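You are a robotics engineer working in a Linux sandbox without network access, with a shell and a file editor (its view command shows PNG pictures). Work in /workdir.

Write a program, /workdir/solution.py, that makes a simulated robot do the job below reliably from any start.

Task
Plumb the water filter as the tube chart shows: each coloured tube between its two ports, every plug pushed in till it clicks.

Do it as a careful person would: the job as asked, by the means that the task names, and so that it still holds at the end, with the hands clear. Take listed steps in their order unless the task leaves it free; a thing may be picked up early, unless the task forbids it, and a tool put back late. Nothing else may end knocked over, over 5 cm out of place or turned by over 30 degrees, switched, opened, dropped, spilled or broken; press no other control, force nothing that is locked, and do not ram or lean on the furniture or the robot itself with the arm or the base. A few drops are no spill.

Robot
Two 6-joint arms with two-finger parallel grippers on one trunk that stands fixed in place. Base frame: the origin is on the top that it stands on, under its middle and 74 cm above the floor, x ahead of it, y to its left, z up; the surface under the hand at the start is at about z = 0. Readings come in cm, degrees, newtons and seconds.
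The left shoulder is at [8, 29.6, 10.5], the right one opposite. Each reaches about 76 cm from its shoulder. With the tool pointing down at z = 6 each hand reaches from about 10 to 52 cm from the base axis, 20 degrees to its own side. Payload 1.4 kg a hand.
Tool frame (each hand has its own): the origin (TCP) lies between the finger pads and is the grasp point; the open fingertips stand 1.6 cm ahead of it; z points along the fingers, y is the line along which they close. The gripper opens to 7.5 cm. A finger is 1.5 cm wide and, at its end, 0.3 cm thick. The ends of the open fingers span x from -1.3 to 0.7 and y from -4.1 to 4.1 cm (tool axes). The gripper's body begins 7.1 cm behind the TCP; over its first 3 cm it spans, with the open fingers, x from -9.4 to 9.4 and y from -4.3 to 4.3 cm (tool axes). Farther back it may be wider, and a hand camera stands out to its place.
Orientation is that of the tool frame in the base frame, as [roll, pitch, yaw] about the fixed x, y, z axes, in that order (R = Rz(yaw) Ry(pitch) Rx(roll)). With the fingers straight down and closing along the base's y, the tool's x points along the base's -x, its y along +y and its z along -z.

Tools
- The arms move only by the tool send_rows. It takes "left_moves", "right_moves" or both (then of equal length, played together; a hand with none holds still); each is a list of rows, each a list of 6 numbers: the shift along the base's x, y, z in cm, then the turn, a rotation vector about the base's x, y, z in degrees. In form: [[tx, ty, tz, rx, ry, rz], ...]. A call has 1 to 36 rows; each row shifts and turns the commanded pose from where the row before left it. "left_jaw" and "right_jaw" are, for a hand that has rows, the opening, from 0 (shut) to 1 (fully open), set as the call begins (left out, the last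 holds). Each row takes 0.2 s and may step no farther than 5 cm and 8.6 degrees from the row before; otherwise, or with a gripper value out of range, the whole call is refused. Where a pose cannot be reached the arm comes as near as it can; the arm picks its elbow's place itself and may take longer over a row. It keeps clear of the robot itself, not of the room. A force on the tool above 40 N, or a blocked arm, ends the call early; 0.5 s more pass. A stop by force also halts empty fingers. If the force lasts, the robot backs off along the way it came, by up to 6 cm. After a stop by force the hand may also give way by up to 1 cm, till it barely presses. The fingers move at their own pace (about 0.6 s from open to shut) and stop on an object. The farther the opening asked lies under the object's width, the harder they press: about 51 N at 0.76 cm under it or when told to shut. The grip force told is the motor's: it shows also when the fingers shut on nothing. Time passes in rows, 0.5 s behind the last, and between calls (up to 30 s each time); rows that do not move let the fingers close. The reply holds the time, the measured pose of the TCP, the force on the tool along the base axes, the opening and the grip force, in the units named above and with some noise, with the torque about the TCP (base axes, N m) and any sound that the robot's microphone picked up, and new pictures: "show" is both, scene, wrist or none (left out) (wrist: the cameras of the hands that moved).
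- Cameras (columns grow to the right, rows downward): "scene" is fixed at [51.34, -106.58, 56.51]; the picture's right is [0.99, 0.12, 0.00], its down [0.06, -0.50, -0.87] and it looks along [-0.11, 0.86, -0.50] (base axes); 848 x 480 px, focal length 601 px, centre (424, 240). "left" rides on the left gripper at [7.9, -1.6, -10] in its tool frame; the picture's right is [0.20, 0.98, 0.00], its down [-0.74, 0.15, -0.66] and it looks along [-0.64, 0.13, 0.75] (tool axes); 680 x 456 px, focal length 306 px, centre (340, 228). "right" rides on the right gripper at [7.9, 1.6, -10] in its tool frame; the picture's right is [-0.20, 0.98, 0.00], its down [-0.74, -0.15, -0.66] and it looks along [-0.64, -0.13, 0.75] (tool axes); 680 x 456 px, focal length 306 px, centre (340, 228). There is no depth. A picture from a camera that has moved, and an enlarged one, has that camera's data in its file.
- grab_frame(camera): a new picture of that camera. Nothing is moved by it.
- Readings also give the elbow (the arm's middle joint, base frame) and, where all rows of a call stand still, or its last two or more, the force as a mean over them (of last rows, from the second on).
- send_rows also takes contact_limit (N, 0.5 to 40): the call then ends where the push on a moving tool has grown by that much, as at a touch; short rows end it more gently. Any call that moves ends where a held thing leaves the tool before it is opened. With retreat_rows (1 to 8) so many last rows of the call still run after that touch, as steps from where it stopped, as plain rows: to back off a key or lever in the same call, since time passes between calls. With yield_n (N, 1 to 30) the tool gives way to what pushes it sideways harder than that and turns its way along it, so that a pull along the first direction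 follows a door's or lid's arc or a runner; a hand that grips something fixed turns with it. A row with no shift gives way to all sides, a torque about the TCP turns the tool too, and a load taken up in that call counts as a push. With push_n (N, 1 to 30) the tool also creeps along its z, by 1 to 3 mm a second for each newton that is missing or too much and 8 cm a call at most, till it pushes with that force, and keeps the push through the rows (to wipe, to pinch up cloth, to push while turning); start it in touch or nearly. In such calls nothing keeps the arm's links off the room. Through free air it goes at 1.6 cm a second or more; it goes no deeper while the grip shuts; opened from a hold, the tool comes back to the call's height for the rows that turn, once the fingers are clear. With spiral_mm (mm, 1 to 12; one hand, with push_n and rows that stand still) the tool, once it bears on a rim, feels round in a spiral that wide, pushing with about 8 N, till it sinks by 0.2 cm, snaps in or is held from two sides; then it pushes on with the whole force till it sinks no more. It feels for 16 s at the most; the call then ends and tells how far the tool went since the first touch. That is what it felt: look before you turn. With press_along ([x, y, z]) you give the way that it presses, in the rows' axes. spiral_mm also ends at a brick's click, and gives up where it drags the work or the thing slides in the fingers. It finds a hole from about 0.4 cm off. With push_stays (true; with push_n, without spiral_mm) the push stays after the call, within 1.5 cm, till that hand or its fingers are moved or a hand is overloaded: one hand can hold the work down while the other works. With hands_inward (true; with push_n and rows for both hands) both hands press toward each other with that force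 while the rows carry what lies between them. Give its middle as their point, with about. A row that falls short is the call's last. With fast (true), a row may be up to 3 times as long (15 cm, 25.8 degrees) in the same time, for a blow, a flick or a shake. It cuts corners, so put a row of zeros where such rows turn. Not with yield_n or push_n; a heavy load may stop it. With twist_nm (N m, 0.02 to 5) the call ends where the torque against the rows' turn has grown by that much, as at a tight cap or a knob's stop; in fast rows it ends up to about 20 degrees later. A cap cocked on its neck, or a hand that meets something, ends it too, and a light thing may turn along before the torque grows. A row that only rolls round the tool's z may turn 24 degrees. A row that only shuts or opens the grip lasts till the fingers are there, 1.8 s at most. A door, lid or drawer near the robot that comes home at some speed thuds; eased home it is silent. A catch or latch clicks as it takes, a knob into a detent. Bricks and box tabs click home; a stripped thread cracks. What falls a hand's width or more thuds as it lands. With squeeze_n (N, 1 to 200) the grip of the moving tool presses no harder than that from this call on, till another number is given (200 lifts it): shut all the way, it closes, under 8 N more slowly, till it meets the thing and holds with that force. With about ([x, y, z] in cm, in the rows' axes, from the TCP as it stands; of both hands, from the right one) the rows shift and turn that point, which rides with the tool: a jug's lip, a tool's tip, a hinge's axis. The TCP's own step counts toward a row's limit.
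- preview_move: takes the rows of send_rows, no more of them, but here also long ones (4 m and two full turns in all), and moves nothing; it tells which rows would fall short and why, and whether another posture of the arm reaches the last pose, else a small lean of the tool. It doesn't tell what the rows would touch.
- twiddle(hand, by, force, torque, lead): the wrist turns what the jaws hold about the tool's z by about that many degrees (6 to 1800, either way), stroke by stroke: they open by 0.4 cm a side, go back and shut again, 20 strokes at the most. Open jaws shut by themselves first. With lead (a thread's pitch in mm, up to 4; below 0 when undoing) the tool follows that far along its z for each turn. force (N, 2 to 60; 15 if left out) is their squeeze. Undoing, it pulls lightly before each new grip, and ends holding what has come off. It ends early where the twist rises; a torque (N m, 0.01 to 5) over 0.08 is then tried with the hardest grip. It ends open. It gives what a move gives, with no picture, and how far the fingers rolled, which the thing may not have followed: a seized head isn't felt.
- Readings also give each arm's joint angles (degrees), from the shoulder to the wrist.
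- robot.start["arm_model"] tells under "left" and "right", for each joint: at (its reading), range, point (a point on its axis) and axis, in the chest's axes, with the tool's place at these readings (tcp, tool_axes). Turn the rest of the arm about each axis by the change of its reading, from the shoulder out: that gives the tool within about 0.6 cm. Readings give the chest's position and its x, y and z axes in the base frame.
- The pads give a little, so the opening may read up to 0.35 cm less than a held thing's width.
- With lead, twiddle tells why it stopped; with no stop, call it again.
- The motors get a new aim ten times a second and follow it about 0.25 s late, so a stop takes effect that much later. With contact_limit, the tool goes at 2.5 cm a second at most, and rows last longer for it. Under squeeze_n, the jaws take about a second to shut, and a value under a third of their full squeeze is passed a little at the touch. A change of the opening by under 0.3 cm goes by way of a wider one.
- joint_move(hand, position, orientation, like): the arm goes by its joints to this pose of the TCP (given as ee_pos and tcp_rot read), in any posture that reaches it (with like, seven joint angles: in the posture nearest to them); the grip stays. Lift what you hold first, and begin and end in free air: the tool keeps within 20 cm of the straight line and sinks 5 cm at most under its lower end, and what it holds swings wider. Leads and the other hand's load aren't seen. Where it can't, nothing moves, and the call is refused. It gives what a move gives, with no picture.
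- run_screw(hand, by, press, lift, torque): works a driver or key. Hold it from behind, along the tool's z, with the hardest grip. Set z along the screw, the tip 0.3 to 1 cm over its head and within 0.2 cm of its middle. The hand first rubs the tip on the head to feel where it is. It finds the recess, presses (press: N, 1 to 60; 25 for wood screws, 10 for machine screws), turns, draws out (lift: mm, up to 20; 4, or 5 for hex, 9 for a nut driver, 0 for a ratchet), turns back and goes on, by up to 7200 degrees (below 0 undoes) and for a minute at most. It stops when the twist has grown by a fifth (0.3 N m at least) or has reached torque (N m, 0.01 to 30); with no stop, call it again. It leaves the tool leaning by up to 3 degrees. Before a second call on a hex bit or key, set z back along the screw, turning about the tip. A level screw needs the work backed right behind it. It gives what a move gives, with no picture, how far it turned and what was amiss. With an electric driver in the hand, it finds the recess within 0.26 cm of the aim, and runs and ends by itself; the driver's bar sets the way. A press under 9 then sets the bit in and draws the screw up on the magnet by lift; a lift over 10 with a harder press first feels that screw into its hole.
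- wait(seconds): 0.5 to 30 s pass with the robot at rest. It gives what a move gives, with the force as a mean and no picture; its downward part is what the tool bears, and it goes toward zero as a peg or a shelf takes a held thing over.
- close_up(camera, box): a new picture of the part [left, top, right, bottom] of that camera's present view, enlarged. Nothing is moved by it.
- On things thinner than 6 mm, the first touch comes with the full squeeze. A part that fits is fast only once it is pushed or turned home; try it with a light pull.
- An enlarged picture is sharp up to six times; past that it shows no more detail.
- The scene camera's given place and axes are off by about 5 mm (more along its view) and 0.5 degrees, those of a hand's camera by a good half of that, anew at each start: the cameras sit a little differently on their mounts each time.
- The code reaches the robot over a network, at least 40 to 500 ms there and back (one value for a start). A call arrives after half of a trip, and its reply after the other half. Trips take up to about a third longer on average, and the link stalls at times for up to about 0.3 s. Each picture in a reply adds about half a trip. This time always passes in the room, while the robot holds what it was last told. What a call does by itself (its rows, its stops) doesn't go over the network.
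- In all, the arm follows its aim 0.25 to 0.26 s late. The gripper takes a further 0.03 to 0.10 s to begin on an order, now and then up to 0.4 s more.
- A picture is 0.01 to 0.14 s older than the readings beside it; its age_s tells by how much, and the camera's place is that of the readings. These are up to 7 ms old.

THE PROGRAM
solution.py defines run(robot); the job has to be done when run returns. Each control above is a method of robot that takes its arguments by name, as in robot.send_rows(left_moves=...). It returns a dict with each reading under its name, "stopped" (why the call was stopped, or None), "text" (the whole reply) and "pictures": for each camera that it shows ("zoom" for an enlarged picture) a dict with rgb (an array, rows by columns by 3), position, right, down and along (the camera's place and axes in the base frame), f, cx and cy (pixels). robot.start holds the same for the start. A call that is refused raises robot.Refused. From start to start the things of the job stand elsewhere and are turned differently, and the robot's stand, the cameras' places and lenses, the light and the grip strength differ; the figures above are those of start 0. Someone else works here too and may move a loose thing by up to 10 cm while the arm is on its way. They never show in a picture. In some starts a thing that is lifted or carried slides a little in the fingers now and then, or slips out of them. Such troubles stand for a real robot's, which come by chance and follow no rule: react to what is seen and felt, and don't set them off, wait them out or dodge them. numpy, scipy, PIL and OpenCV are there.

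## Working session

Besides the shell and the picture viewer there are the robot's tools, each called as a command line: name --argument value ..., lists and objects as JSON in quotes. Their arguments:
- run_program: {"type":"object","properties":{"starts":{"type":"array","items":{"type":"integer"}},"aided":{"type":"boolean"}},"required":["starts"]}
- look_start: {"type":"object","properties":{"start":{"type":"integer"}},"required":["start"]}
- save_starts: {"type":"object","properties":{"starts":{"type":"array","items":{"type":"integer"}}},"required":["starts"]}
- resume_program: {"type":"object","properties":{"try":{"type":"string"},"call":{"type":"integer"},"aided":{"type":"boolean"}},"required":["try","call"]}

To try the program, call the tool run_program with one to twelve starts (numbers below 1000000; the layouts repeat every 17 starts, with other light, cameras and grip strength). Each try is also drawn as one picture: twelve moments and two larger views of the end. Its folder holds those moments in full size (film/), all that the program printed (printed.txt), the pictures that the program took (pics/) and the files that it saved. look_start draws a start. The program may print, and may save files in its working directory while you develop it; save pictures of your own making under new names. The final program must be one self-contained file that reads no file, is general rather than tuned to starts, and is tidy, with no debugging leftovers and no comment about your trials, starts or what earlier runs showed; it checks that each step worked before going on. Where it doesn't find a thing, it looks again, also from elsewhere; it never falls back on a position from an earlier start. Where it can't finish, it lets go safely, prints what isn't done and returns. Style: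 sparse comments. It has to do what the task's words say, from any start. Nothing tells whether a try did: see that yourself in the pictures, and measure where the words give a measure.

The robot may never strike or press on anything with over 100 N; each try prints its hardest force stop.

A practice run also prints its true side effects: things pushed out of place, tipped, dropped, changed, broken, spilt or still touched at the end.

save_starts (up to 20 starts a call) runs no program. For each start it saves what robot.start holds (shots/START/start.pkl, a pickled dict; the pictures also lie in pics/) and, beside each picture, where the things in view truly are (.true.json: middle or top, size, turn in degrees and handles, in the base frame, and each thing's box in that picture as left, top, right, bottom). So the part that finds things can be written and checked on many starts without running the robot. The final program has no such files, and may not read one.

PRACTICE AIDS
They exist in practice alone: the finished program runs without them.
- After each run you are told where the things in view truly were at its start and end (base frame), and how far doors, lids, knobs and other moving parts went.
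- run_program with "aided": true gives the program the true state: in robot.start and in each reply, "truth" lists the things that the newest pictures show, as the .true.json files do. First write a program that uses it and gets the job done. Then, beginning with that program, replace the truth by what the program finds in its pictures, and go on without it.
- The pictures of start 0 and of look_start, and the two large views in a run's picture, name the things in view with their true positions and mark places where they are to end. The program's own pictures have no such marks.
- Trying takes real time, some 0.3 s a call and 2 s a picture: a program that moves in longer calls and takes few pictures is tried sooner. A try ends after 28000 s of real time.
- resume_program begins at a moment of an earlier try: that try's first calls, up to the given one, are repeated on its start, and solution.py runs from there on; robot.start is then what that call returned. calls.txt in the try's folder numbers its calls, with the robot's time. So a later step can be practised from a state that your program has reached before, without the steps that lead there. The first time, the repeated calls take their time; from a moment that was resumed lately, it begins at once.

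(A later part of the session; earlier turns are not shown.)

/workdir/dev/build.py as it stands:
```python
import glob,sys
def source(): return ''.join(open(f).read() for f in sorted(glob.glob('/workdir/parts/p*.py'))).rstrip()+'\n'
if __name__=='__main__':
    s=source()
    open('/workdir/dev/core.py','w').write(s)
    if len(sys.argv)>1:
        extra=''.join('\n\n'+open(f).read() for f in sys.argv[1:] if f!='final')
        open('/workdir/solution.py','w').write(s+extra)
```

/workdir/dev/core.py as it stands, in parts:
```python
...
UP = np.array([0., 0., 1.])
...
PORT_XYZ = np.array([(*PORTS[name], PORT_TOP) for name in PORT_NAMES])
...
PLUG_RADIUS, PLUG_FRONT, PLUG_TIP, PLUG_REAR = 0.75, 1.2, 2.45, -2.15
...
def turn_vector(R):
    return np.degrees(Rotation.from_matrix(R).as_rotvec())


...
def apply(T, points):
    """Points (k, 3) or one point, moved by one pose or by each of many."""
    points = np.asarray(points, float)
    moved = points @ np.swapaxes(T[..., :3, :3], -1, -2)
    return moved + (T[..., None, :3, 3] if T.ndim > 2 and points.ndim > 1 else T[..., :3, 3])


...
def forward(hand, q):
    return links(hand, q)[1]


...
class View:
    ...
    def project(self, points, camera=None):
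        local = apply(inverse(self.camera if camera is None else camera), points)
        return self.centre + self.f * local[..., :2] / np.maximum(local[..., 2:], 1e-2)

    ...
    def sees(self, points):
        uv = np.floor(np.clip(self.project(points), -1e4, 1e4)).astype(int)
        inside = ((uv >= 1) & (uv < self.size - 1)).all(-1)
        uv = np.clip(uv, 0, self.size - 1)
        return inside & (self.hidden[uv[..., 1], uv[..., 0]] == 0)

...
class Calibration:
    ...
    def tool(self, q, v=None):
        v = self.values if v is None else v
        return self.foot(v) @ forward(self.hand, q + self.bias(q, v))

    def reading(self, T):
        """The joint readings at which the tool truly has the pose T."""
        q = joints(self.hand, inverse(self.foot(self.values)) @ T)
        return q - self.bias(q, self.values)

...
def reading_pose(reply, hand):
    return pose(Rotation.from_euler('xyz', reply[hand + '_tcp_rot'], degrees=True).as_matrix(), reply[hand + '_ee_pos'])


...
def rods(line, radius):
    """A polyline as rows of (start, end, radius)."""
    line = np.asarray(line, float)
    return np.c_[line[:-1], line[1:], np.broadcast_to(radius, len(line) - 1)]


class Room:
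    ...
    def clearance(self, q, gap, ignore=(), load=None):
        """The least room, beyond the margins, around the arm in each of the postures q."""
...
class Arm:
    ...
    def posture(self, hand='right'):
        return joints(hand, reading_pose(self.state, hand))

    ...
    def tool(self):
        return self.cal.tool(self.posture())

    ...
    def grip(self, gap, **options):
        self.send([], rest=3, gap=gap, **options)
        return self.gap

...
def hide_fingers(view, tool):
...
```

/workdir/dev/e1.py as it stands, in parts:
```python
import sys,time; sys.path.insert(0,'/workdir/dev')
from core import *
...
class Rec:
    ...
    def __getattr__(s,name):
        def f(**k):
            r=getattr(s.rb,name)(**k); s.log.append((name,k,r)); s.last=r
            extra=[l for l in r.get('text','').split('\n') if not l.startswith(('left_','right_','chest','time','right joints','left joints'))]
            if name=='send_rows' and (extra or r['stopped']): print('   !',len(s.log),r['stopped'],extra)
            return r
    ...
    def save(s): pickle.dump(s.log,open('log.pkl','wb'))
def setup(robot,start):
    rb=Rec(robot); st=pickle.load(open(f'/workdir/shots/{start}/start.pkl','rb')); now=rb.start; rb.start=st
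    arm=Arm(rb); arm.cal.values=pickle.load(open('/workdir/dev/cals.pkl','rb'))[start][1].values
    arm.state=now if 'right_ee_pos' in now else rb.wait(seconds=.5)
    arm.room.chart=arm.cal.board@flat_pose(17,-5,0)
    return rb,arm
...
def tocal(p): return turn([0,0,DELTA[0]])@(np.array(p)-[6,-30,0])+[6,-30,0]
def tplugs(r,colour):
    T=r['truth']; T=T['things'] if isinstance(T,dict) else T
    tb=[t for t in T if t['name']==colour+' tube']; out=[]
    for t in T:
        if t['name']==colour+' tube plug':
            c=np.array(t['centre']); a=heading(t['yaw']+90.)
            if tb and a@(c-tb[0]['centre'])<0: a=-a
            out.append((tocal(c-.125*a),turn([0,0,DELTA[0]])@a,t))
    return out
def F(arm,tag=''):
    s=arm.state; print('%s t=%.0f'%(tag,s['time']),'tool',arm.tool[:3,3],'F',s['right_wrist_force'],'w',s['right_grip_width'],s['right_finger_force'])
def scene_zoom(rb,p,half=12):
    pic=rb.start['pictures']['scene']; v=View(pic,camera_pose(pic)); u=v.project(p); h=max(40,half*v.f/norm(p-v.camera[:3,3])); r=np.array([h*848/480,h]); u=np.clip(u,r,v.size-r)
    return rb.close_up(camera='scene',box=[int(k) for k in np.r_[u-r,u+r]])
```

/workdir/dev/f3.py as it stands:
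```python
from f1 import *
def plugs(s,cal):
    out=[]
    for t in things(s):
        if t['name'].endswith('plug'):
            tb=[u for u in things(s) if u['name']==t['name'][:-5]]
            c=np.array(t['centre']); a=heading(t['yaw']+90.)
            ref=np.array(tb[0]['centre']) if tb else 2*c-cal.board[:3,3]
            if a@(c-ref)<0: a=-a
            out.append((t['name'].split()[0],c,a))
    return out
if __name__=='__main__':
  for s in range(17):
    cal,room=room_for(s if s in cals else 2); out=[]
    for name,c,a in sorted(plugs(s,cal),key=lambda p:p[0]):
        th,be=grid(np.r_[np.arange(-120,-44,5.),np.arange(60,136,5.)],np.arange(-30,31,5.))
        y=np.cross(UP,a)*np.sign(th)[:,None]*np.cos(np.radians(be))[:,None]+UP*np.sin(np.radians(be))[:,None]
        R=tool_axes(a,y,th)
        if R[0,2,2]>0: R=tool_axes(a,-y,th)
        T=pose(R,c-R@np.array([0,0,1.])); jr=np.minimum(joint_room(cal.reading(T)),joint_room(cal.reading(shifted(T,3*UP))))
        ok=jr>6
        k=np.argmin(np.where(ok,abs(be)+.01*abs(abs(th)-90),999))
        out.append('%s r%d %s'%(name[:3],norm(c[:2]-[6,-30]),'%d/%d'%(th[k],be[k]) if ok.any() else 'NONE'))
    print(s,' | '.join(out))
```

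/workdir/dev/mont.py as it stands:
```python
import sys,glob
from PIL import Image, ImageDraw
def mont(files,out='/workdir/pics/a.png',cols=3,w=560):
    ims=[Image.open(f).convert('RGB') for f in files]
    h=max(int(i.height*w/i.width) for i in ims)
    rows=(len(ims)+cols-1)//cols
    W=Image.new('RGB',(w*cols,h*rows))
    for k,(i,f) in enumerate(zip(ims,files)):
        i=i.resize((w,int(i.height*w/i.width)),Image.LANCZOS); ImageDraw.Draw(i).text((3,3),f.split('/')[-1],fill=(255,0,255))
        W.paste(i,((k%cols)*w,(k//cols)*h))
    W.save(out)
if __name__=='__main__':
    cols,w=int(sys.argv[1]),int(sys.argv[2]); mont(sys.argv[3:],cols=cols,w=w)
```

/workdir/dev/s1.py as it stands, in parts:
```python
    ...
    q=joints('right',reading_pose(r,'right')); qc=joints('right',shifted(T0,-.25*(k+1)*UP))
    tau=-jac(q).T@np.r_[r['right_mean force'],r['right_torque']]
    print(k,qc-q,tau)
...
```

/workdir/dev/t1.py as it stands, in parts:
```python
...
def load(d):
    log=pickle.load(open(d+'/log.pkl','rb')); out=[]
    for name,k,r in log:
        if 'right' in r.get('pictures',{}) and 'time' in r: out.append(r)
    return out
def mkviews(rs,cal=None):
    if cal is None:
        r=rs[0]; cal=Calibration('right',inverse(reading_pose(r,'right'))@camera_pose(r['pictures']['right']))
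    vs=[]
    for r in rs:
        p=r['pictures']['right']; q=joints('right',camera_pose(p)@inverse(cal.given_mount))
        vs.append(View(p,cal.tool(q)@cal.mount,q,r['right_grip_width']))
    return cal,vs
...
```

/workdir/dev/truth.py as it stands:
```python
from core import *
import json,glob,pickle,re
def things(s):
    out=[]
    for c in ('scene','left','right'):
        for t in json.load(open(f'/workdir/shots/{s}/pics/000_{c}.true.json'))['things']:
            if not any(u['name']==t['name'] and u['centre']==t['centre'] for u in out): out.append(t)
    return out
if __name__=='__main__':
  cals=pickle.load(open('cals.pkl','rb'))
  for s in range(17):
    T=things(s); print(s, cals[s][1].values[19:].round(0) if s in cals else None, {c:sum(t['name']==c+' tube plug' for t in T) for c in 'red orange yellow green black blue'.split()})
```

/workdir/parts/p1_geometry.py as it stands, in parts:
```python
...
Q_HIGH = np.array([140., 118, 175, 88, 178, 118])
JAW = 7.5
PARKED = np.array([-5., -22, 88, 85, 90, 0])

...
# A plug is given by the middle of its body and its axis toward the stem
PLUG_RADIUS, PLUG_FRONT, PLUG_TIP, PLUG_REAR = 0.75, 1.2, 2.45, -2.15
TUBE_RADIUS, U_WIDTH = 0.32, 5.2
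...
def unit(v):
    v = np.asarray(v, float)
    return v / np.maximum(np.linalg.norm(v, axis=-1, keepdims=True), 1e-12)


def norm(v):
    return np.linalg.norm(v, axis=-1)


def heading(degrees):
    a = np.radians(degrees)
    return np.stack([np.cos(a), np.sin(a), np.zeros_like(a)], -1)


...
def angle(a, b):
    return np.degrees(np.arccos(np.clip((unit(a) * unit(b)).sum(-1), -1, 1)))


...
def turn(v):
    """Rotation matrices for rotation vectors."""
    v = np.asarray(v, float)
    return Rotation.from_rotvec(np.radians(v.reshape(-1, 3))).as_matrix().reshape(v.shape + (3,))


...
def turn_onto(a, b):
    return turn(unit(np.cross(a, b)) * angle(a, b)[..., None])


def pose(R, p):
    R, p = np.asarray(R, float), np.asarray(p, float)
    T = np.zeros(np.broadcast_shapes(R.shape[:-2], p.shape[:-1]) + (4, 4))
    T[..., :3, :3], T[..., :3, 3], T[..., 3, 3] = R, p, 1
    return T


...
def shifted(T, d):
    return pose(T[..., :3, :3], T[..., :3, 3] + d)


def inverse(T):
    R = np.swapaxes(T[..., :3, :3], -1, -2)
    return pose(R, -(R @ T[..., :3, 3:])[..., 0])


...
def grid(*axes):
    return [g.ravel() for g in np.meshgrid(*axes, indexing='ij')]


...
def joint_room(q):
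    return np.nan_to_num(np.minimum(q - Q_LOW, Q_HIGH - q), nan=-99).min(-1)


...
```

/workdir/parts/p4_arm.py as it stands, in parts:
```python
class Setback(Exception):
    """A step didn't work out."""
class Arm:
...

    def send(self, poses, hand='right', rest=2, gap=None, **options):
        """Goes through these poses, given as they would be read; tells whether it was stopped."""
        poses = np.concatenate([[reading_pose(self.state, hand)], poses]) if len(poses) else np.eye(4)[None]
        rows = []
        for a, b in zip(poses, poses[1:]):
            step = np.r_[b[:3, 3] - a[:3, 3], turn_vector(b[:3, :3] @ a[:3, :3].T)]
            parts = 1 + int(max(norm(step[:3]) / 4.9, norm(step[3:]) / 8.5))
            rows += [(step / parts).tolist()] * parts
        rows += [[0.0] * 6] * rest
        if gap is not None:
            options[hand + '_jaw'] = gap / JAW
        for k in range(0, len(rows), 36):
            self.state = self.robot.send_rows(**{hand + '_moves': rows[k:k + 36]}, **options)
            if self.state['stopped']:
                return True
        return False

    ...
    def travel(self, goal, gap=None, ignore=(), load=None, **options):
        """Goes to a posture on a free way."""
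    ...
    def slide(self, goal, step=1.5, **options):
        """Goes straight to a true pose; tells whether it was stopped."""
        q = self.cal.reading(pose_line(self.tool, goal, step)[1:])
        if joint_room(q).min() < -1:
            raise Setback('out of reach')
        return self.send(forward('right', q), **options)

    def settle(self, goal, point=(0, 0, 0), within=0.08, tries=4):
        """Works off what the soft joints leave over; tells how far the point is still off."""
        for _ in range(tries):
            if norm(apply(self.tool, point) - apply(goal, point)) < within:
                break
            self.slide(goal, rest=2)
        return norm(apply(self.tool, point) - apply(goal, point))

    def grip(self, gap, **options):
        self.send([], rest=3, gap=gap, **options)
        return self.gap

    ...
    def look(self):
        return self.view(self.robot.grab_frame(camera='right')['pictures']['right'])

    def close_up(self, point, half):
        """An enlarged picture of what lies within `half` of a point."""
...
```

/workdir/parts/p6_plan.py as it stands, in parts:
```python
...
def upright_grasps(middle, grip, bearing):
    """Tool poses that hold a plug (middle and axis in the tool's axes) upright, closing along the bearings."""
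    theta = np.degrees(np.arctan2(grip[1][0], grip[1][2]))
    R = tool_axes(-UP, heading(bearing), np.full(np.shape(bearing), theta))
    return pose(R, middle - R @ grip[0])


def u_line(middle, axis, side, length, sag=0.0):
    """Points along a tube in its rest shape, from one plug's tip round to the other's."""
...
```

View /workdir/pics/a.png

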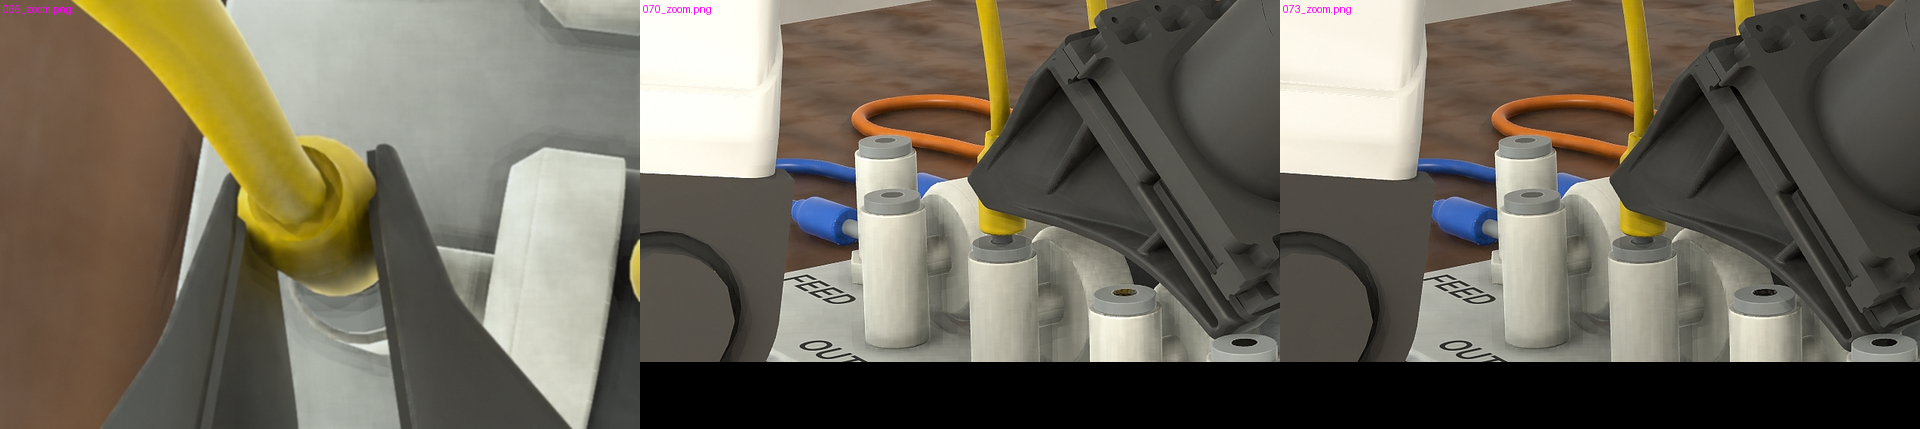

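```bash
cd /workdir/dev; cat > ../solution.py <<'EOF'
import sys; sys.path.insert(0,'/workdir/dev')
from e1 import *
KP=np.array([80,80,80,10,10,10.])
def run(robot):
  rb,arm=setup(robot,2)
  try:
    room=arm.room; cal=arm.cal; grip=pickle.load(open('/workdir/dev/grip.pkl','rb'))
    port=apply(cal.board,PORT_XYZ[2]); tip=grip[0]+PLUG_TIP*grip[1]
    def rep(t):
        print(t,apply(arm.tool,tip)-port,arm.tool[:3,:3]@grip[1],arm.state['right_mean force'],arm.state['right_torque'])
    q=arm.posture(); J=(apply(forward('right',q+np.eye(6)*1e-3),tip)-apply(forward('right',q),tip))/100/np.radians(1e-3)
    cur=forward('right',q)
    for f in (5,10,15,20,24,28,32,36):
        T=forward('right',q+np.degrees(J@(-f*UP)/KP))
        step=np.r_[T[:3,3]-cur[:3,3],turn_vector(T[:3,:3]@cur[:3,:3].T)]; cur=T
        arm.state=rb.send_rows(right_moves=[list(step/2)]*2+[[0]*6]*3); rep(f)
        if arm.state['stopped'] or 'click' in arm.state['text']: break
    scene_zoom(rb,port+2*UP,5); r=rb.grab_frame(camera='scene'); print([(tocal(p[2]['centre'])-port,p[2]['tilt']) for p in tplugs(r,'yellow')])
  finally: rb.save()
EOF
```

```text
(no output)
```

resume_program --try "013_start2" --call 49 --aided true

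```text
start 2: the program ran to its end; ended at 118 s after 10 calls; force stops 0; side effects: yellow tube b is still touched; picture: runs/014_start2/film.png
truly, at the start (base frame, cm): red tube middle [38.3, -61.5, 0.4]; red tube plug middle [33.8, -53.3, 0.8], turned 16.0 degrees; red tube plug middle [38.9, -52.2, 0.8], turned -172.0 degrees; orange tube middle [46.1, 9.3, 0.4]; orange tube plug middle [44.4, -0.7, 0.8], turned 175.0 degrees; orange tube plug middle [49.5, -0.2, 0.8], turned 16.0 degrees; yellow tube middle [18.7, -61.7, 0.4]; yellow tube plug middle [15.3, -52.2, 0.8], turned 10.0 degrees; yellow tube plug middle [20.4, -51.7, 0.8], turned -179.0 degrees; green tube middle [21.2, 10.5, 0.4]; blue tube middle [34.9, 6.3, 0.5]; blue tube plug middle [32.6, -0.7, 0.8], turned 178.0 degrees; black tube middle [53.3, -59.7, 0.4]; black tube plug middle [51.9, -49.5, 0.8], turned -2.0 degrees; black tube plug middle [57.1, -50.2, 0.8], turned 169.0 degrees; water filter unit middle [33.9, -26.4, 3.0], turned -94.0 degrees
truly, at the end (base frame, cm): red tube middle [38.3, -61.5, 0.4]; red tube plug middle [33.9, -53.3, 0.8], turned 23.0 degrees; red tube plug middle [38.9, -52.2, 0.8], turned -172.0 degrees; orange tube middle [46.1, 9.3, 0.4]; orange tube plug middle [44.4, -0.7, 0.8], turned 175.0 degrees; orange tube plug middle [49.5, -0.2, 0.8], turned 16.0 degrees; yellow tube middle [27.3, -20.6, 17.2]; yellow tube plug middle [30.0, -21.5, 8.1], turned 104.0 degrees; yellow tube plug middle [25.7, -21.8, 6.9], turned 102.0 degrees; green tube middle [21.2, 10.5, 0.4]; green tube plug middle [17.5, 0.9, 0.8], turned 168.0 degrees; blue tube middle [34.9, 6.3, 0.5]; blue tube plug middle [32.6, -0.7, 0.8], turned 178.0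 degrees; blue tube plug middle [37.8, -0.4, 0.8], turned 6.0 degrees; black tube middle [53.3, -59.7, 0.4]; black tube plug middle [51.9, -49.5, 0.8], turned -2.0 degrees
5 [ 0.02  0.04 -1.05] [-0.01  0.03 -1.  ] [-1.03, -1.31, 5.26] [-0.01, -0.01, 0.0]
10 [ 0.06 -0.07 -1.19] [-0.01  0.02 -1.  ] [-1.02, -0.55, 10.25] [0.05, -0.02, -0.02]
   ! 3 None ['heard: snap']
15 [ 0.09 -0.21 -1.63] [-0.    0.01 -1.  ] [-0.53, 1.0, 12.22] [0.19, 0.02, -0.04]
20 [ 0.06 -0.22 -1.74] [-0.  0. -1.] [-1.63, 0.54, 16.83] [0.24, 0.0, -0.01]
24 [ 0.09 -0.31 -1.77] [ 0.  0. -1.] [0.19, 1.32, 21.31] [0.27, 0.07, -0.01]
28 [ 0.08 -0.34 -1.82] [ 0. -0. -1.] [-1.4, 0.61, 26.23] [0.29, 0.08, 0.0]
32 [ 0.04 -0.37 -1.9 ] [ 0. -0. -1.] [0.01, 0.48, 29.28] [0.34, 0.06, -0.05]
36 [ 0.02 -0.4  -1.96] [ 0.01 -0.01 -1.  ] [-0.78, -0.35, 32.65] [0.42, 0.09, -0.05]
[(array([4.32, 0.18, 2.  ]), 9), (array([ 0.02, -0.21,  0.8 ]), 1)]
```

```bash
cd /workdir
python3 - <<'EOF'
s=open('/workdir/parts/p1_geometry.py').read()
s=s.replace("PLUG_RADIUS, PLUG_FRONT, PLUG_TIP, PLUG_REAR = 0.75, 1.2, 2.45, -2.15","PLUG_RADIUS, PLUG_FRONT, PLUG_TIP, PLUG_REAR = 0.75, 1.15, 2.65, -1.95")
s=s.replace("JAW = 7.5\n","STIFFNESS = np.array([80., 80, 80, 10, 10, 10])  # N m per radian\nJAW = 7.5\n")
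open('/workdir/parts/p1_geometry.py','w').write(s)
s=open('/workdir/dev/e1.py').read()
s=s.replace("c-.125*a","c-.35*a").replace("if name=='send_rows' and (extra or r['stopped']): print('   !',len(s.log),r['stopped'],extra)","if name=='send_rows' and extra: print('   !',len(s.log),[e[:130] for e in extra])")
open('/workdir/dev/e1.py','w').write(s)
s=open('/workdir/parts/p4_arm.py').read()
s=s.replace("    def grip(self","""    def lean(self, q, point, forces):
        \"\"\"Bears on a point of the tool with these downward forces in turn, through the joints' springs.\"\"\"
        here = apply(forward('right', q), point)
        levers = (here - apply(forward('right', q + 0.01 * np.eye(6)), point))[:, 2] / np.radians(1)
        aims = forward('right', q + np.degrees(np.outer(forces, levers) / STIFFNESS))
        return self.send(aims[1:], start=aims[0], rest=2)

    def grip(self""")
s=s.replace("""    def send(self, poses, hand='right', rest=2, gap=None, **options):""","""    def send(self, poses, hand='right', start=None, rest=2, gap=None, **options):""")
s=s.replace("""        poses = np.concatenate([[reading_pose(self.state, hand)], poses]) if len(poses) else np.eye(4)[None]
""","""        poses = [reading_pose(self.state, hand) if start is None else start, *poses]
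""")
open('/workdir/parts/p4_arm.py','w').write(s)
EOF
cat >> parts/p6_plan.py <<'EOF'
def vantage(room, now, point, gap, slopes, distances, avoid=()):
    """A posture near `now` from which the hand's camera sees a point clear of the fingers, from a new side."""
    bearing, slope, distance, roll = grid(np.arange(0, 360, 20.), slopes, distances, np.arange(0, 360, 20.))
    toward = -(np.sin(np.radians(slope))[:, None] * heading(bearing) + np.cos(np.radians(slope))[:, None] * UP)
    spot = unit([0, -0.42, 1])
    R = turn(toward * roll[:, None]) @ turn_onto(spot, toward)
    q = room.cal.reading(pose(R, point - distance[:, None] * toward) @ inverse(room.cal.mount))
    cost = norm((q - now) * [1.5, 1, 1, 1, 1, 0.6]) + 4 * (distance - min(distances))
    for eye in avoid:
        cost += 8 * np.maximum(50 - angle(toward, point - eye), 0)
    order = np.flatnonzero(joint_room(q) > 6)
    order = order[np.argsort(cost[order])][:240]
    for part in np.array_split(order, 8):
        sight = point - toward[part, None] * np.arange(3.0, min(distances) - 2)[:, None]
        if len(part):
            good = (room.clearance(q[part], gap) > 1.5) & (room.distance(sight).min(1) > 0.2)
            if good.any():
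                return q[part[good.argmax()]]
    raise Setback('no place to look from')


EOF
cd dev; python3 build.py; cat > ../solution.py <<'EOF'
import sys; sys.path.insert(0,'/workdir/dev')
from e1 import *
def run(robot):
  rb,arm=setup(robot,2)
  try:
    room=arm.room; cal=arm.cal; grip=pickle.load(open('/workdir/dev/grip.pkl','rb'))
    port=apply(cal.board,PORT_XYZ[2]); tip=grip[0]+2.45*grip[1]
    def rep(t): print(t,apply(arm.tool,tip)-port,arm.tool[:3,:3]@grip[1],arm.state['right_mean force'],arm.state['right_torque'])
    q=arm.posture()
    arm.lean(q,tip,np.linspace(0,22,9)); rep('push')
    arm.lean(q,tip,np.linspace(22,0,5)); rep('0')
    arm.lean(q,tip,np.linspace(0,-8,3)); rep('pull')
    arm.lean(q,tip,np.linspace(-8,0,3)); rep('0')
    arm.grip(3); rep('open'); T=arm.tool
    arm.slide(shifted(T,-7*T[:3,2])); arm.look()
    def free():
        r=rb.grab_frame(camera='scene'); t=max(tplugs(r,'yellow'),key=lambda p:norm(p[0][:2]-port[:2]))[2]; print(t['centre'],t['tilt'],t['yaw']); return tocal(t['centre'])+.35*UP
    m=free(); u=unit((m-port)*[1,1,0])
    room.tubes['y']=rods(u_line(port+1.15*UP,-UP,u*.8,np.array(16.)),.6)
    eyes=[]
    for k in range(3):
        q=vantage(room,arm.posture(),m,3,[40,50,60],[17,21],eyes); arm.travel(q); eyes.append((arm.tool@cal.mount)[:3,3]); arm.look(); arm.close_up(m,4.5)
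    b=np.arange(-40,60,10.); g2=(np.array([-.2,0,1.1]),np.array([np.sin(np.radians(-25)),0,np.cos(np.radians(-25))]))
    p2=apply(cal.board,PORT_XYZ[9])
    print(joint_room(cal.reading(upright_grasps(m,g2,b))),joint_room(cal.reading(upright_grasps(p2+4*UP,g2,b))))
    T=upright_grasps(m,g2,np.array(0.)); back=unit(T[:3,0]*[1,1,0])
    arm.travel(cal.reading(shifted(T,-7*back+2*UP)),gap=3.6); print('calls',len(rb.log)); arm.look(); m=free(); T=upright_grasps(m,g2,np.array(0.))
    arm.slide(T,.7); arm.settle(T); arm.look(); m2=free(); scene_zoom(rb,m+8*UP,14)
    arm.grip(0); F(arm,'grip'); m=free(); arm.close_up(m,2.5); grip=(apply(inverse(arm.tool),m),g2[1]); print(grip)
    arm.slide(shifted(arm.tool,2.5*UP)); T=upright_grasps(p2+UP*(PLUG_TIP+2),grip,np.array(0.)); arm.slide(T); T=shifted(T,-1.5*UP); arm.slide(T); arm.settle(T); F(arm,'hover')
    arm.look(); arm.close_up(apply(arm.tool,grip[0]),2.5); scene_zoom(rb,(port+p2)/2+8*UP,14); print(free()-p2,'calls',len(rb.log))
    port=p2; tip=grip[0]+PLUG_TIP*grip[1]
    arm.state=rb.send_rows(right_moves=[[0]*6]*3,push_n=12,press_along=[0,0,-1],spiral_mm=4); rep('spiral')
    q=arm.posture(); arm.lean(q,tip,np.linspace(0,22,9)); rep('push'); arm.lean(q,tip,np.linspace(22,0,5)); rep('0')
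    arm.grip(3); T=arm.tool; arm.slide(shifted(T,-7*unit(T[:3,0]*[1,1,0])+2*UP)); scene_zoom(rb,port+8*UP,14)
  finally: rb.save()
EOF
```

```text
(no output)
```

resume_program --try "013_start2" --call 49 --aided true

```text
start 2: the program crashed; ended at 113 s after 5 calls; force stops 0; side effects: none; picture: runs/015_start2/film.png
truly, at the start (base frame, cm): red tube middle [38.3, -61.5, 0.4]; red tube plug middle [33.8, -53.3, 0.8], turned 16.0 degrees; red tube plug middle [38.9, -52.2, 0.8], turned -172.0 degrees; orange tube middle [46.1, 9.3, 0.4]; orange tube plug middle [44.4, -0.7, 0.8], turned 175.0 degrees; orange tube plug middle [49.5, -0.2, 0.8], turned 16.0 degrees; yellow tube middle [18.7, -61.7, 0.4]; yellow tube plug middle [15.3, -52.2, 0.8], turned 10.0 degrees; yellow tube plug middle [20.4, -51.7, 0.8], turned -179.0 degrees; green tube middle [21.2, 10.5, 0.4]; blue tube middle [34.9, 6.3, 0.5]; blue tube plug middle [32.6, -0.7, 0.8], turned 178.0 degrees; black tube middle [53.3, -59.7, 0.4]; black tube plug middle [51.9, -49.5, 0.8], turned -2.0 degrees; black tube plug middle [57.1, -50.2, 0.8], turned 169.0 degrees; water filter unit middle [33.9, -26.4, 3.0], turned -94.0 degrees
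truly, at the end (base frame, cm): red tube middle [38.3, -61.5, 0.4]; red tube plug middle [33.9, -53.3, 0.8], turned 23.0 degrees; red tube plug middle [38.9, -52.2, 0.8], turned -172.0 degrees; orange tube middle [46.1, 9.3, 0.4]; orange tube plug middle [44.4, -0.7, 0.8], turned 175.0 degrees; orange tube plug middle [49.5, -0.2, 0.8], turned 16.0 degrees; yellow tube middle [27.4, -20.7, 17.2]; yellow tube plug middle [30.0, -21.5, 8.1], turned 104.0 degrees; yellow tube plug middle [25.7, -21.8, 7.0], turned 102.0 degrees; green tube middle [21.2, 10.5, 0.4]; green tube plug middle [17.5, 0.9, 0.8], turned 168.0 degrees; blue tube middle [34.9, 6.3, 0.5]; blue tube plug middle [32.6, -0.7, 0.8], turned 178.0 degrees; blue tube plug middle [37.8, -0.4, 0.8], turned 6.0 degrees; black tube middle [53.3, -59.7, 0.4]; black tube plug middle [51.9, -49.5, 0.8], turned -2.0 degrees
   ! 1 ['heard: snap']
push [ 0.05 -0.21 -1.74] [ 0.  0. -1.] [-0.17, -0.19, 19.22] [0.24, 0.04, -0.02]
0 [ 0.07  0.05 -1.32] [-0.    0.02 -1.  ] [-0.99, 0.18, -2.42] [0.08, -0.03, 0.01]
pull [ 0.09  0.15 -1.13] [-0.01  0.03 -1.  ] [-1.5, 0.33, -8.96] [-0.03, -0.04, 0.0]
0 [ 0.07  0.08 -1.25] [-0.01  0.02 -1.  ] [-0.91, 0.22, -0.76] [0.02, 0.0, 0.01]
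open [ 0.15  0.07 -1.11] [-0.01  0.02 -1.  ] [-0.6, 0.25, -0.64] [-0.01, -0.04, 0.0]
Traceback (most recent call last):
  File "solution.py", line 15, in run
    arm.slide(shifted(T,-7*T[:3,2])); arm.look()
    ~~~~~~~~~^^^^^^^^^^^^^^^^^^^^^^^
  File "/workdir/dev/core.py", line 606, in slide
    raise Setback('out of reach')
core.Setback: out of reach
```

```bash
cd /workdir/dev; python3 - <<'EOF'
s=open('/workdir/solution.py').read()
a=s.index("    q=arm.posture()\n    arm.lean"); b=s.index("    def free():")
s=s[:a]+"    T=arm.tool; arm.slide(shifted(T,-3.5*unit(T[:3,0]*[1,1,0])+1.5*UP)); arm.look()\n"+s[b:]
s=s.replace("arm.slide(shifted(T,-7*unit(T[:3,0]*[1,1,0])+2*UP)); scene","arm.slide(shifted(T,-4*unit(T[:3,0]*[1,1,0])+2*UP)); scene")
open('/workdir/solution.py','w').write(s)
EOF
```

```text
(no output)
```

resume_program --try "015_start2" --call 54 --aided true

```text
start 2: the program ran to its end; ended at 187 s after 41 calls; force stops 0; side effects: none; picture: runs/016_start2/film.png
truly, at the start (base frame, cm): red tube middle [38.3, -61.5, 0.4]; red tube plug middle [33.8, -53.3, 0.8], turned 16.0 degrees; red tube plug middle [38.9, -52.2, 0.8], turned -172.0 degrees; orange tube middle [46.1, 9.3, 0.4]; orange tube plug middle [44.4, -0.7, 0.8], turned 175.0 degrees; orange tube plug middle [49.5, -0.2, 0.8], turned 16.0 degrees; yellow tube middle [18.7, -61.7, 0.4]; yellow tube plug middle [15.3, -52.2, 0.8], turned 10.0 degrees; yellow tube plug middle [20.4, -51.7, 0.8], turned -179.0 degrees; green tube middle [21.2, 10.5, 0.4]; blue tube middle [34.9, 6.3, 0.5]; blue tube plug middle [32.6, -0.7, 0.8], turned 178.0 degrees; black tube middle [53.3, -59.7, 0.4]; black tube plug middle [51.9, -49.5, 0.8], turned -2.0 degrees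; black tube plug middle [57.1, -50.2, 0.8], turned 169.0 degrees; water filter unit middle [33.9, -26.4, 3.0], turned -94.0 degrees
truly, at the end (base frame, cm): red tube middle [38.3, -61.5, 0.4]; red tube plug middle [33.9, -53.3, 0.8], turned 23.0 degrees; red tube plug middle [38.9, -52.2, 0.8], turned -172.0 degrees; orange tube middle [46.1, 9.3, 0.4]; orange tube plug middle [44.4, -0.7, 0.8], turned 175.0 degrees; orange tube plug middle [49.5, -0.2, 0.8], turned 16.0 degrees; yellow tube middle [33.9, -25.3, 16.0]; yellow tube plug middle [42.1, -29.8, 7.4], turned 98.0 degrees; yellow tube plug middle [25.8, -21.9, 7.0], turned 101.0 degrees; green tube middle [21.2, 10.5, 0.4]; green tube plug middle [17.5, 0.9, 0.8], turned 168.0 degrees; blue tube middle [34.9, 6.3, 0.5]; blue tube plug middle [32.6, -0.7, 0.8], turned 178.0 degrees; blue tube plug middle [37.8, -0.4, 0.8], turned 6.0 degrees; black tube middle [53.3, -59.7, 0.4]; black tube plug middle [51.9, -49.5, 0.8], turned -2.0 degrees
[30.0, -21.5, 8.1] 9 104.0
[-13.88   0.2   13.21  25.17  23.63  19.69  15.78  11.99   8.43   5.15] [  2.67  14.74  22.23  15.84   9.38   2.94  -3.43  -9.73 -16.05 -22.66]
calls 13
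[30.0, -21.5, 8.1] 9 104.0
[30.0, -21.5, 8.1] 9 104.0
grip t=147 tool [ 29.82 -21.26   9.59] F [0.5, -0.6, 0.2] w 1.36 49.9
[29.9, -21.5, 8.2] 9 104.0
(array([-0.22, -0.11,  1.04]), array([-0.42,  0.  ,  0.91]))
hover t=159 tool [ 42.19 -29.27  10.55] F [-1.4, 0.4, -0.5] w 1.36 49.7
[42.2, -29.8, 9.1] 9 103.0
[ 0.06 -0.01  3.35] calls 35
   ! 36 ['the right tool went since the first touch: [-0.02, 0.0, -0.38]']
spiral [ 0.02  0.33 -1.  ] [ 0.02  0.   -1.  ] [-2.24, -4.49, 8.15] [-0.09, 0.04, -0.05]
push [-0.17  0.09 -1.83] [-0.01 -0.01 -1.  ] [-3.34, -5.54, 27.34] [0.1, 0.0, 0.0]
0 [ 0.01  0.29 -1.17] [ 0.01  0.   -1.  ] [-1.6, -6.93, 8.47] [0.03, 0.03, 0.03]
```

```bash
cd /workdir; ls runs/016_start2/pics/*.png | grep -v scene | wc -l;  python3 dev/mont.py 4 500 $(ls runs/016_start2/pics/*.png | grep -v scene); tail -12 runs/016_start2/calls.txt
```

```text
15
84 157.6 s send_rows
85 158.8 s send_rows
86 159.0 s grab_frame
87 159.3 s close_up
88 159.5 s close_up
89 159.8 s grab_frame
90 178.6 s send_rows
91 181.2 s send_rows
92 183.1 s send_rows
93 184.6 s send_rows
94 186.3 s send_rows
95 186.4 s close_up
```

View /workdir/pics/a.png

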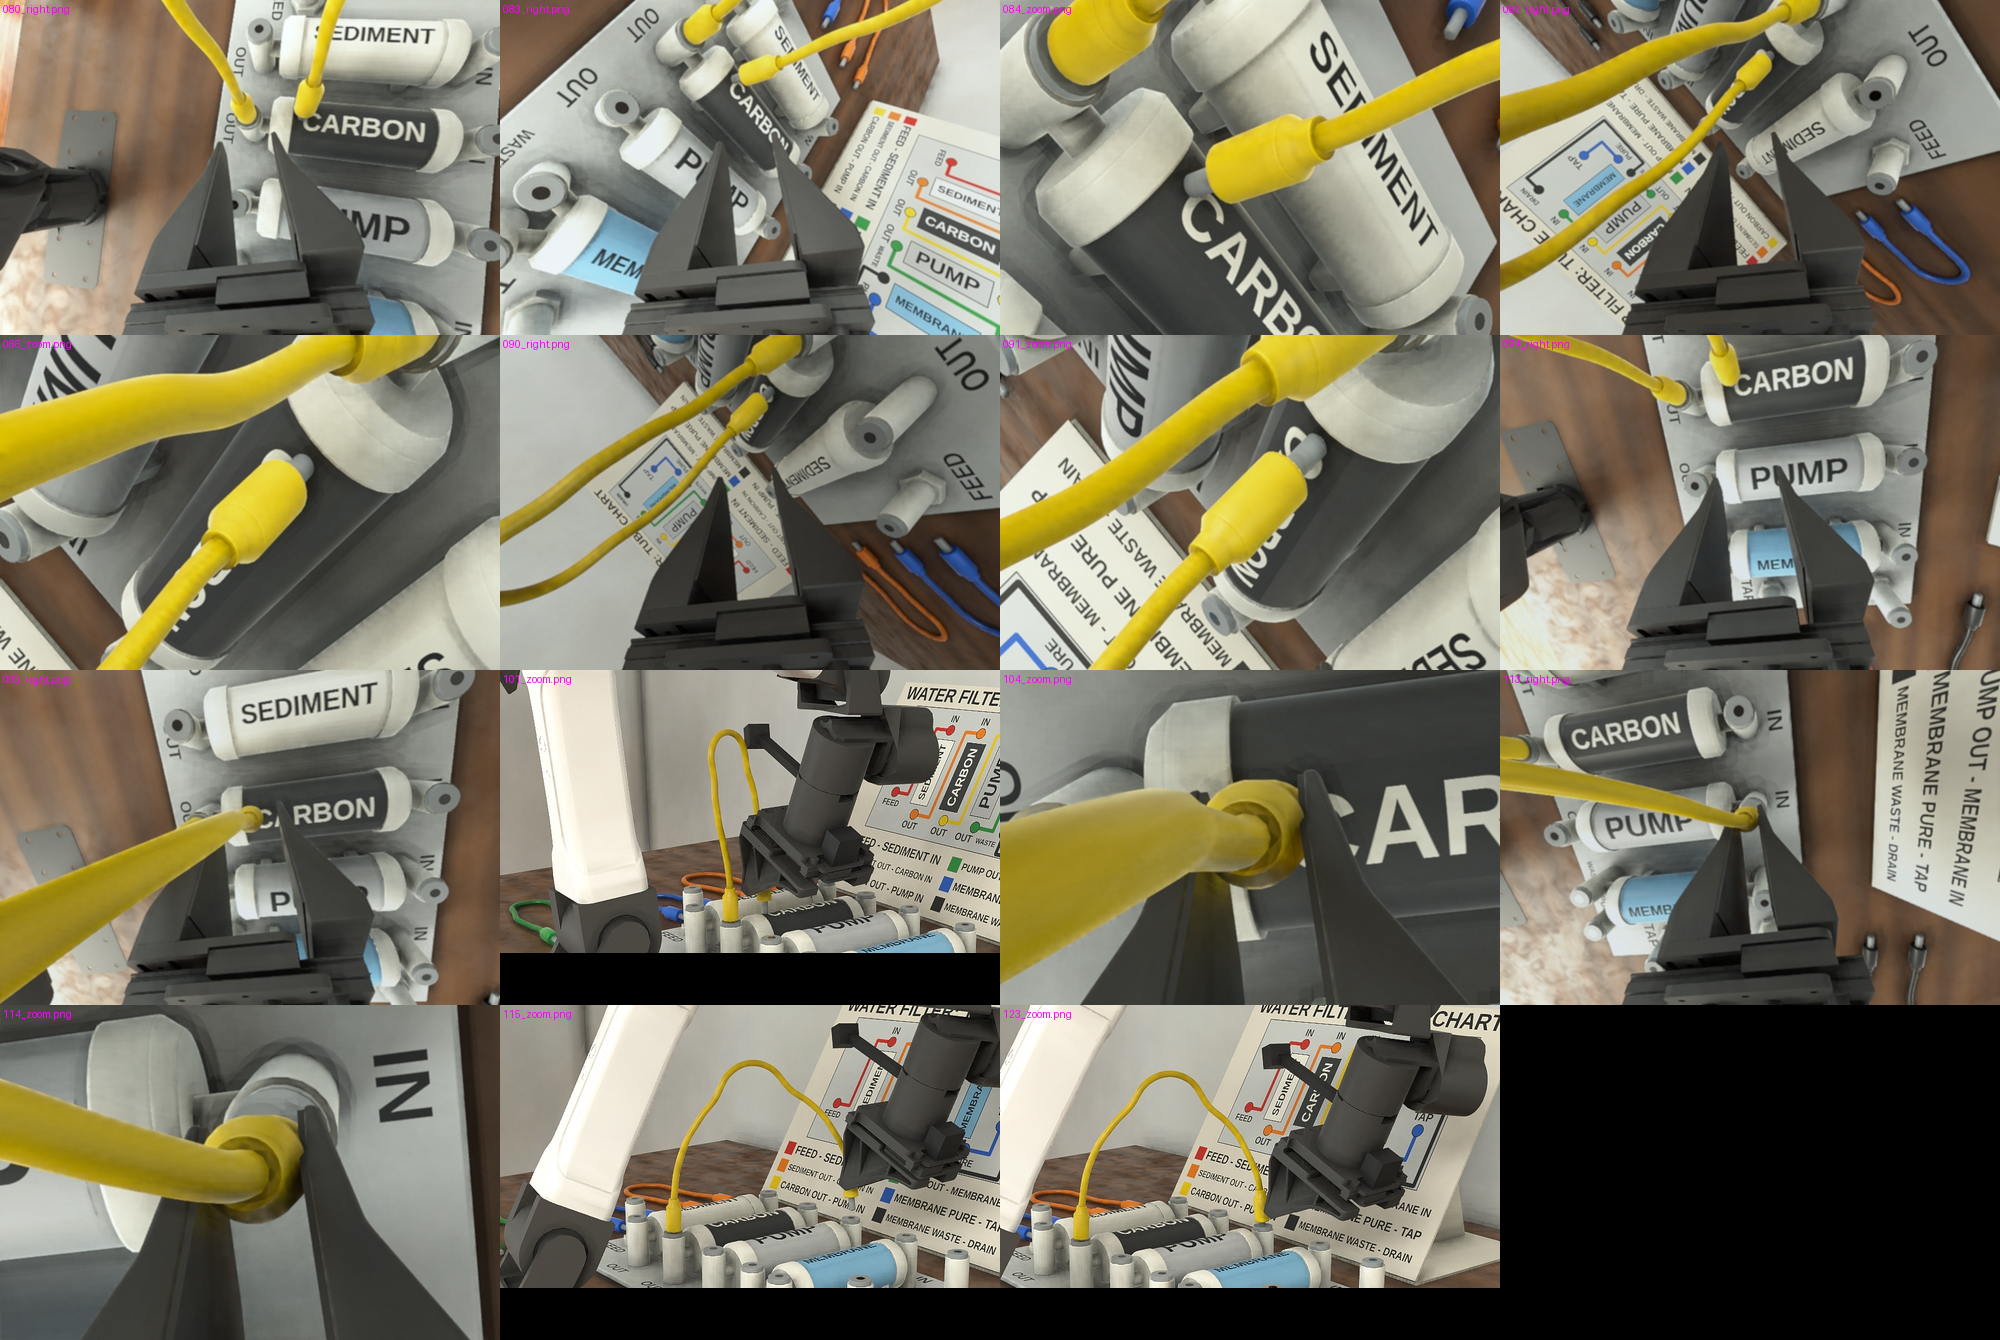

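```bash
cd /workdir/dev
cat > ../solution.py <<'EOF'
import sys; sys.path.insert(0,'/workdir/dev')
from e1 import *
def run(robot):
  rb,arm=setup(robot,2)
  try:
    room=arm.room; cal=arm.cal
    port=apply(cal.board,PORT_XYZ[9]); grip=(np.array([-.3,0,1.3]),np.array([np.sin(np.radians(-25)),0,np.cos(np.radians(-25))])); tip=grip[0]+PLUG_TIP*grip[1]
    def rep(t):
        r=rb.grab_frame(camera='scene'); p=min(tplugs(r,'yellow'),key=lambda p:norm(p[0][:2]-port[:2]))[2]
        print(t,apply(arm.tool,tip)-port,arm.tool[:3,:3]@grip[1],arm.state['right_mean force'],arm.gap,tocal(p['centre'])-port,p['tilt'])
    T=upright_grasps(port+UP*(PLUG_TIP-1.05),grip,np.array(0.)); rep('a')
    arm.slide(T,.7); arm.settle(T); arm.close_up(port+UP,2.5); arm.grip(0); rep('grip');arm.close_up(port+UP,2.5)
    q=arm.posture(); arm.lean(q,tip,np.linspace(0,22,9)); rep('push'); arm.lean(q,tip,np.linspace(22,0,5)); rep('0')
    arm.close_up(port+UP,2.5)
  finally: rb.save()
EOF
```

```text
(no output)
```

resume_program --try "016_start2" --call 94 --aided true

```text
start 2: the program ran to its end; ended at 197 s after 12 calls; force stops 0; side effects: yellow tube a is still touched; picture: runs/017_start2/film.png
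truly, at the start (base frame, cm): red tube middle [38.3, -61.5, 0.4]; red tube plug middle [33.8, -53.3, 0.8], turned 16.0 degrees; red tube plug middle [38.9, -52.2, 0.8], turned -172.0 degrees; orange tube middle [46.1, 9.3, 0.4]; orange tube plug middle [44.4, -0.7, 0.8], turned 175.0 degrees; orange tube plug middle [49.5, -0.2, 0.8], turned 16.0 degrees; yellow tube middle [18.7, -61.7, 0.4]; yellow tube plug middle [15.3, -52.2, 0.8], turned 10.0 degrees; yellow tube plug middle [20.4, -51.7, 0.8], turned -179.0 degrees; green tube middle [21.2, 10.5, 0.4]; blue tube middle [34.9, 6.3, 0.5]; blue tube plug middle [32.6, -0.7, 0.8], turned 178.0 degrees; black tube middle [53.3, -59.7, 0.4]; black tube plug middle [51.9, -49.5, 0.8], turned -2.0 degrees; black tube plug middle [57.1, -50.2, 0.8], turned 169.0 degrees; water filter unit middle [33.9, -26.4, 3.0], turned -94.0 degrees
truly, at the end (base frame, cm): red tube middle [38.3, -61.5, 0.4]; red tube plug middle [33.9, -53.3, 0.8], turned 23.0 degrees; red tube plug middle [38.9, -52.2, 0.8], turned -172.0 degrees; orange tube middle [46.1, 9.3, 0.4]; orange tube plug middle [44.4, -0.7, 0.8], turned 175.0 degrees; orange tube plug middle [49.5, -0.2, 0.8], turned 16.0 degrees; yellow tube middle [34.2, -25.4, 15.7]; yellow tube plug middle [42.2, -29.8, 6.9], turned 99.0 degrees; yellow tube plug middle [25.8, -21.9, 7.0], turned 100.0 degrees; green tube middle [21.2, 10.5, 0.4]; green tube plug middle [17.5, 0.9, 0.8], turned 168.0 degrees; blue tube middle [34.9, 6.3, 0.5]; blue tube plug middle [32.6, -0.7, 0.8], turned 178.0 degrees; blue tube plug middle [37.8, -0.4, 0.8], turned 6.0 degrees; black tube middle [53.3, -59.7, 0.4]; black tube plug middle [51.9, -49.5, 0.8], turned -2.0 degrees
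a [ 0.49 -2.3  -1.13] [ 0.01  0.   -1.  ] [-2.37, 1.21, -0.51] 3.06 [-0.04 -0.02  1.3 ] 4
grip [-0.06 -0.03 -1.08] [ 0. -0. -1.] [-0.68, 0.45, 0.14] 1.38 [-0.04 -0.02  1.3 ] 3
   ! 8 ['heard: snap']
push [-0.03 -0.29 -1.89] [-0.   -0.02 -1.  ] [1.08, -0.67, 19.23] 1.37 [ 0.06 -0.01  0.8 ] 3
0 [-0.04 -0.07 -1.5 ] [-0. -0. -1.] [0.18, 0.23, 0.08] 1.37 [ 0.06 -0.01  0.8 ] 3
```

```bash
cd /workdir/dev
cat > c1.py <<'EOF'
from t1 import *
from truth import things
from f3 import plugs
cals=pickle.load(open('cals.pkl','rb'))
VS={}; rows={}; TR={}
for s in sorted(cals):
    d,cal=cals[s]; _,vs=mkviews(load(d),cal)
    for v in vs: hide_fingers(v,cal.tool(v.q))
    P=plugs(s,cal); best=None
    def conv(p,dl): return turn([0,0,dl])@(p-[6,-30,0])+[6,-30,0]
    for dl in np.arange(-3,3,.1):
        sc=0
        for v in vs:
            X=np.array([conv(c-.35*a,dl)+k*np.cross(a,UP) for n,c,a in P for k in(-.5,0,.5) if n!='black']); ok=v.sees(X); uv=v.project(X[ok]).astype(int); px=v.rgb[uv[:,1],uv[:,0]].astype(float); sc+=(px.max(1)-px.min(1)).sum()
        if best is None or sc>best[0]: best=sc,dl
    dl=best[1]; TR[s]=[(n,conv(c-.35*a,dl),turn([0,0,dl])@a) for n,c,a in P]; VS[s]=(cal,vs,dl)
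    def px(X):
        out=[]
        for v in vs:
            ok=v.sees(X); uv=v.project(X[ok]).astype(int); out+=list(v.rgb[uv[:,1],uv[:,0]])
        return np.array(out,float).reshape(-1,3)
    plate=np.median(px(apply(cal.board,np.array([(x,y,.5) for x in (-11.8,-2,2,11.8) for y in (-19.8,19.8,15,-15)]))),0)
    line='%2d d%.1f plate %s '%(s,dl,plate.astype(int))
    for c in 'red orange yellow green blue black'.split():
        X=np.array([m+k*a for n,m,a in TR[s] if n==c for k in (-.5,0,.5)]).reshape(-1,3); p=px(X)
        if len(p): line+='%s %s '%(c[:3],np.median(p,0).astype(int))
    X=np.array([m+1.9*a for n,m,a in TR[s]]); line+='stem %s '%np.median(px(X),0).astype(int)
    X=np.array([m+2.5*np.cross(a,UP) for n,m,a in TR[s]]); line+='table %s '%np.median(px(X),0).astype(int)
    print(line)
pickle.dump((VS,TR),open('views.pkl','wb'))
EOF
python3 c1.py 2>&1 | grep -v Warn; python3 mont.py 6 330 ../shots/{0,1,2,3,4,5,6,7,8,9,10,11,12,13,14,15,16}/pics/000_scene.png
```

```text
 0 d-0.7 plate [140 143 144] red [206  88  81] ora [62 43 32] yel [217 190  55] gre [37 32 24] blu [32 27 23] bla [56 43 34] stem [75 55 41] table [72 52 41] 
 1 d-1.6 plate [141 153 162] red [85 64 53] ora [56 42 35] yel [79 64 53] gre [62 53 45] blu [48 39 45] stem [76 61 51] table [86 62 55] 
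 2 d0.7 plate [157 161 153] red [207  74  66] ora [190 105  41] yel [221 196  49] blu [ 47  81 151] bla [77 79 73] stem [119 122 118] table [79 59 44] 
 3 d-1.5 plate [179 176 171] red [239  86  76] ora [82 57 40] yel [254 234  85] gre [58 43 30] blu [55 41 36] stem [219  73  52] table [104  72  51] 
 5 d-3.0 plate [162 166 161] red [168  93  87] ora [68 48 36] yel [114  94  51] gre [74 53 41] blu [57 41 34] bla [77 74 70] stem [78 58 46] table [83 65 54] 
 6 d-0.3 plate [148 159 168] red [71 53 44] ora [135  79  32] yel [79 64 46] gre [67 59 55] blu [ 59  97 184] stem [85 74 62] table [74 59 54] 
 9 d-1.0 plate [163 160 151] red [215  86  78] ora [67 36 23] yel [240 220  85] gre [42 34 20] blu [54 42 46] bla [82 79 75] stem [84 55 51] table [89 63 47] 
10 d2.9 plate [148 154 154] red [80 59 46] ora [132  77  42] yel [99 75 60] blu [ 47  70 131] bla [87 66 53] stem [89 68 51] table [78 59 49] 
11 d-1.4 plate [135 139 144] red [188  72  67] ora [121  67  34] yel [159 136  31] gre [40 90 49] blu [39 51 92] bla [58 58 59] stem [92 88 90] table [78 59 45] 
12 d1.0 plate [160 162 162] red [78 60 48] ora [136  89  43] yel [76 58 43] gre [ 56 112  64] blu [ 61  85 145] bla [65 49 37] stem [68 74 56] table [84 62 50] 
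13 d-2.9 plate [153 155 152] red [83 60 44] ora [178  97  40] yel [115  84  61] gre [103 175 107] blu [ 61  85 154] stem [78 77 56] table [81 52 40] 
```

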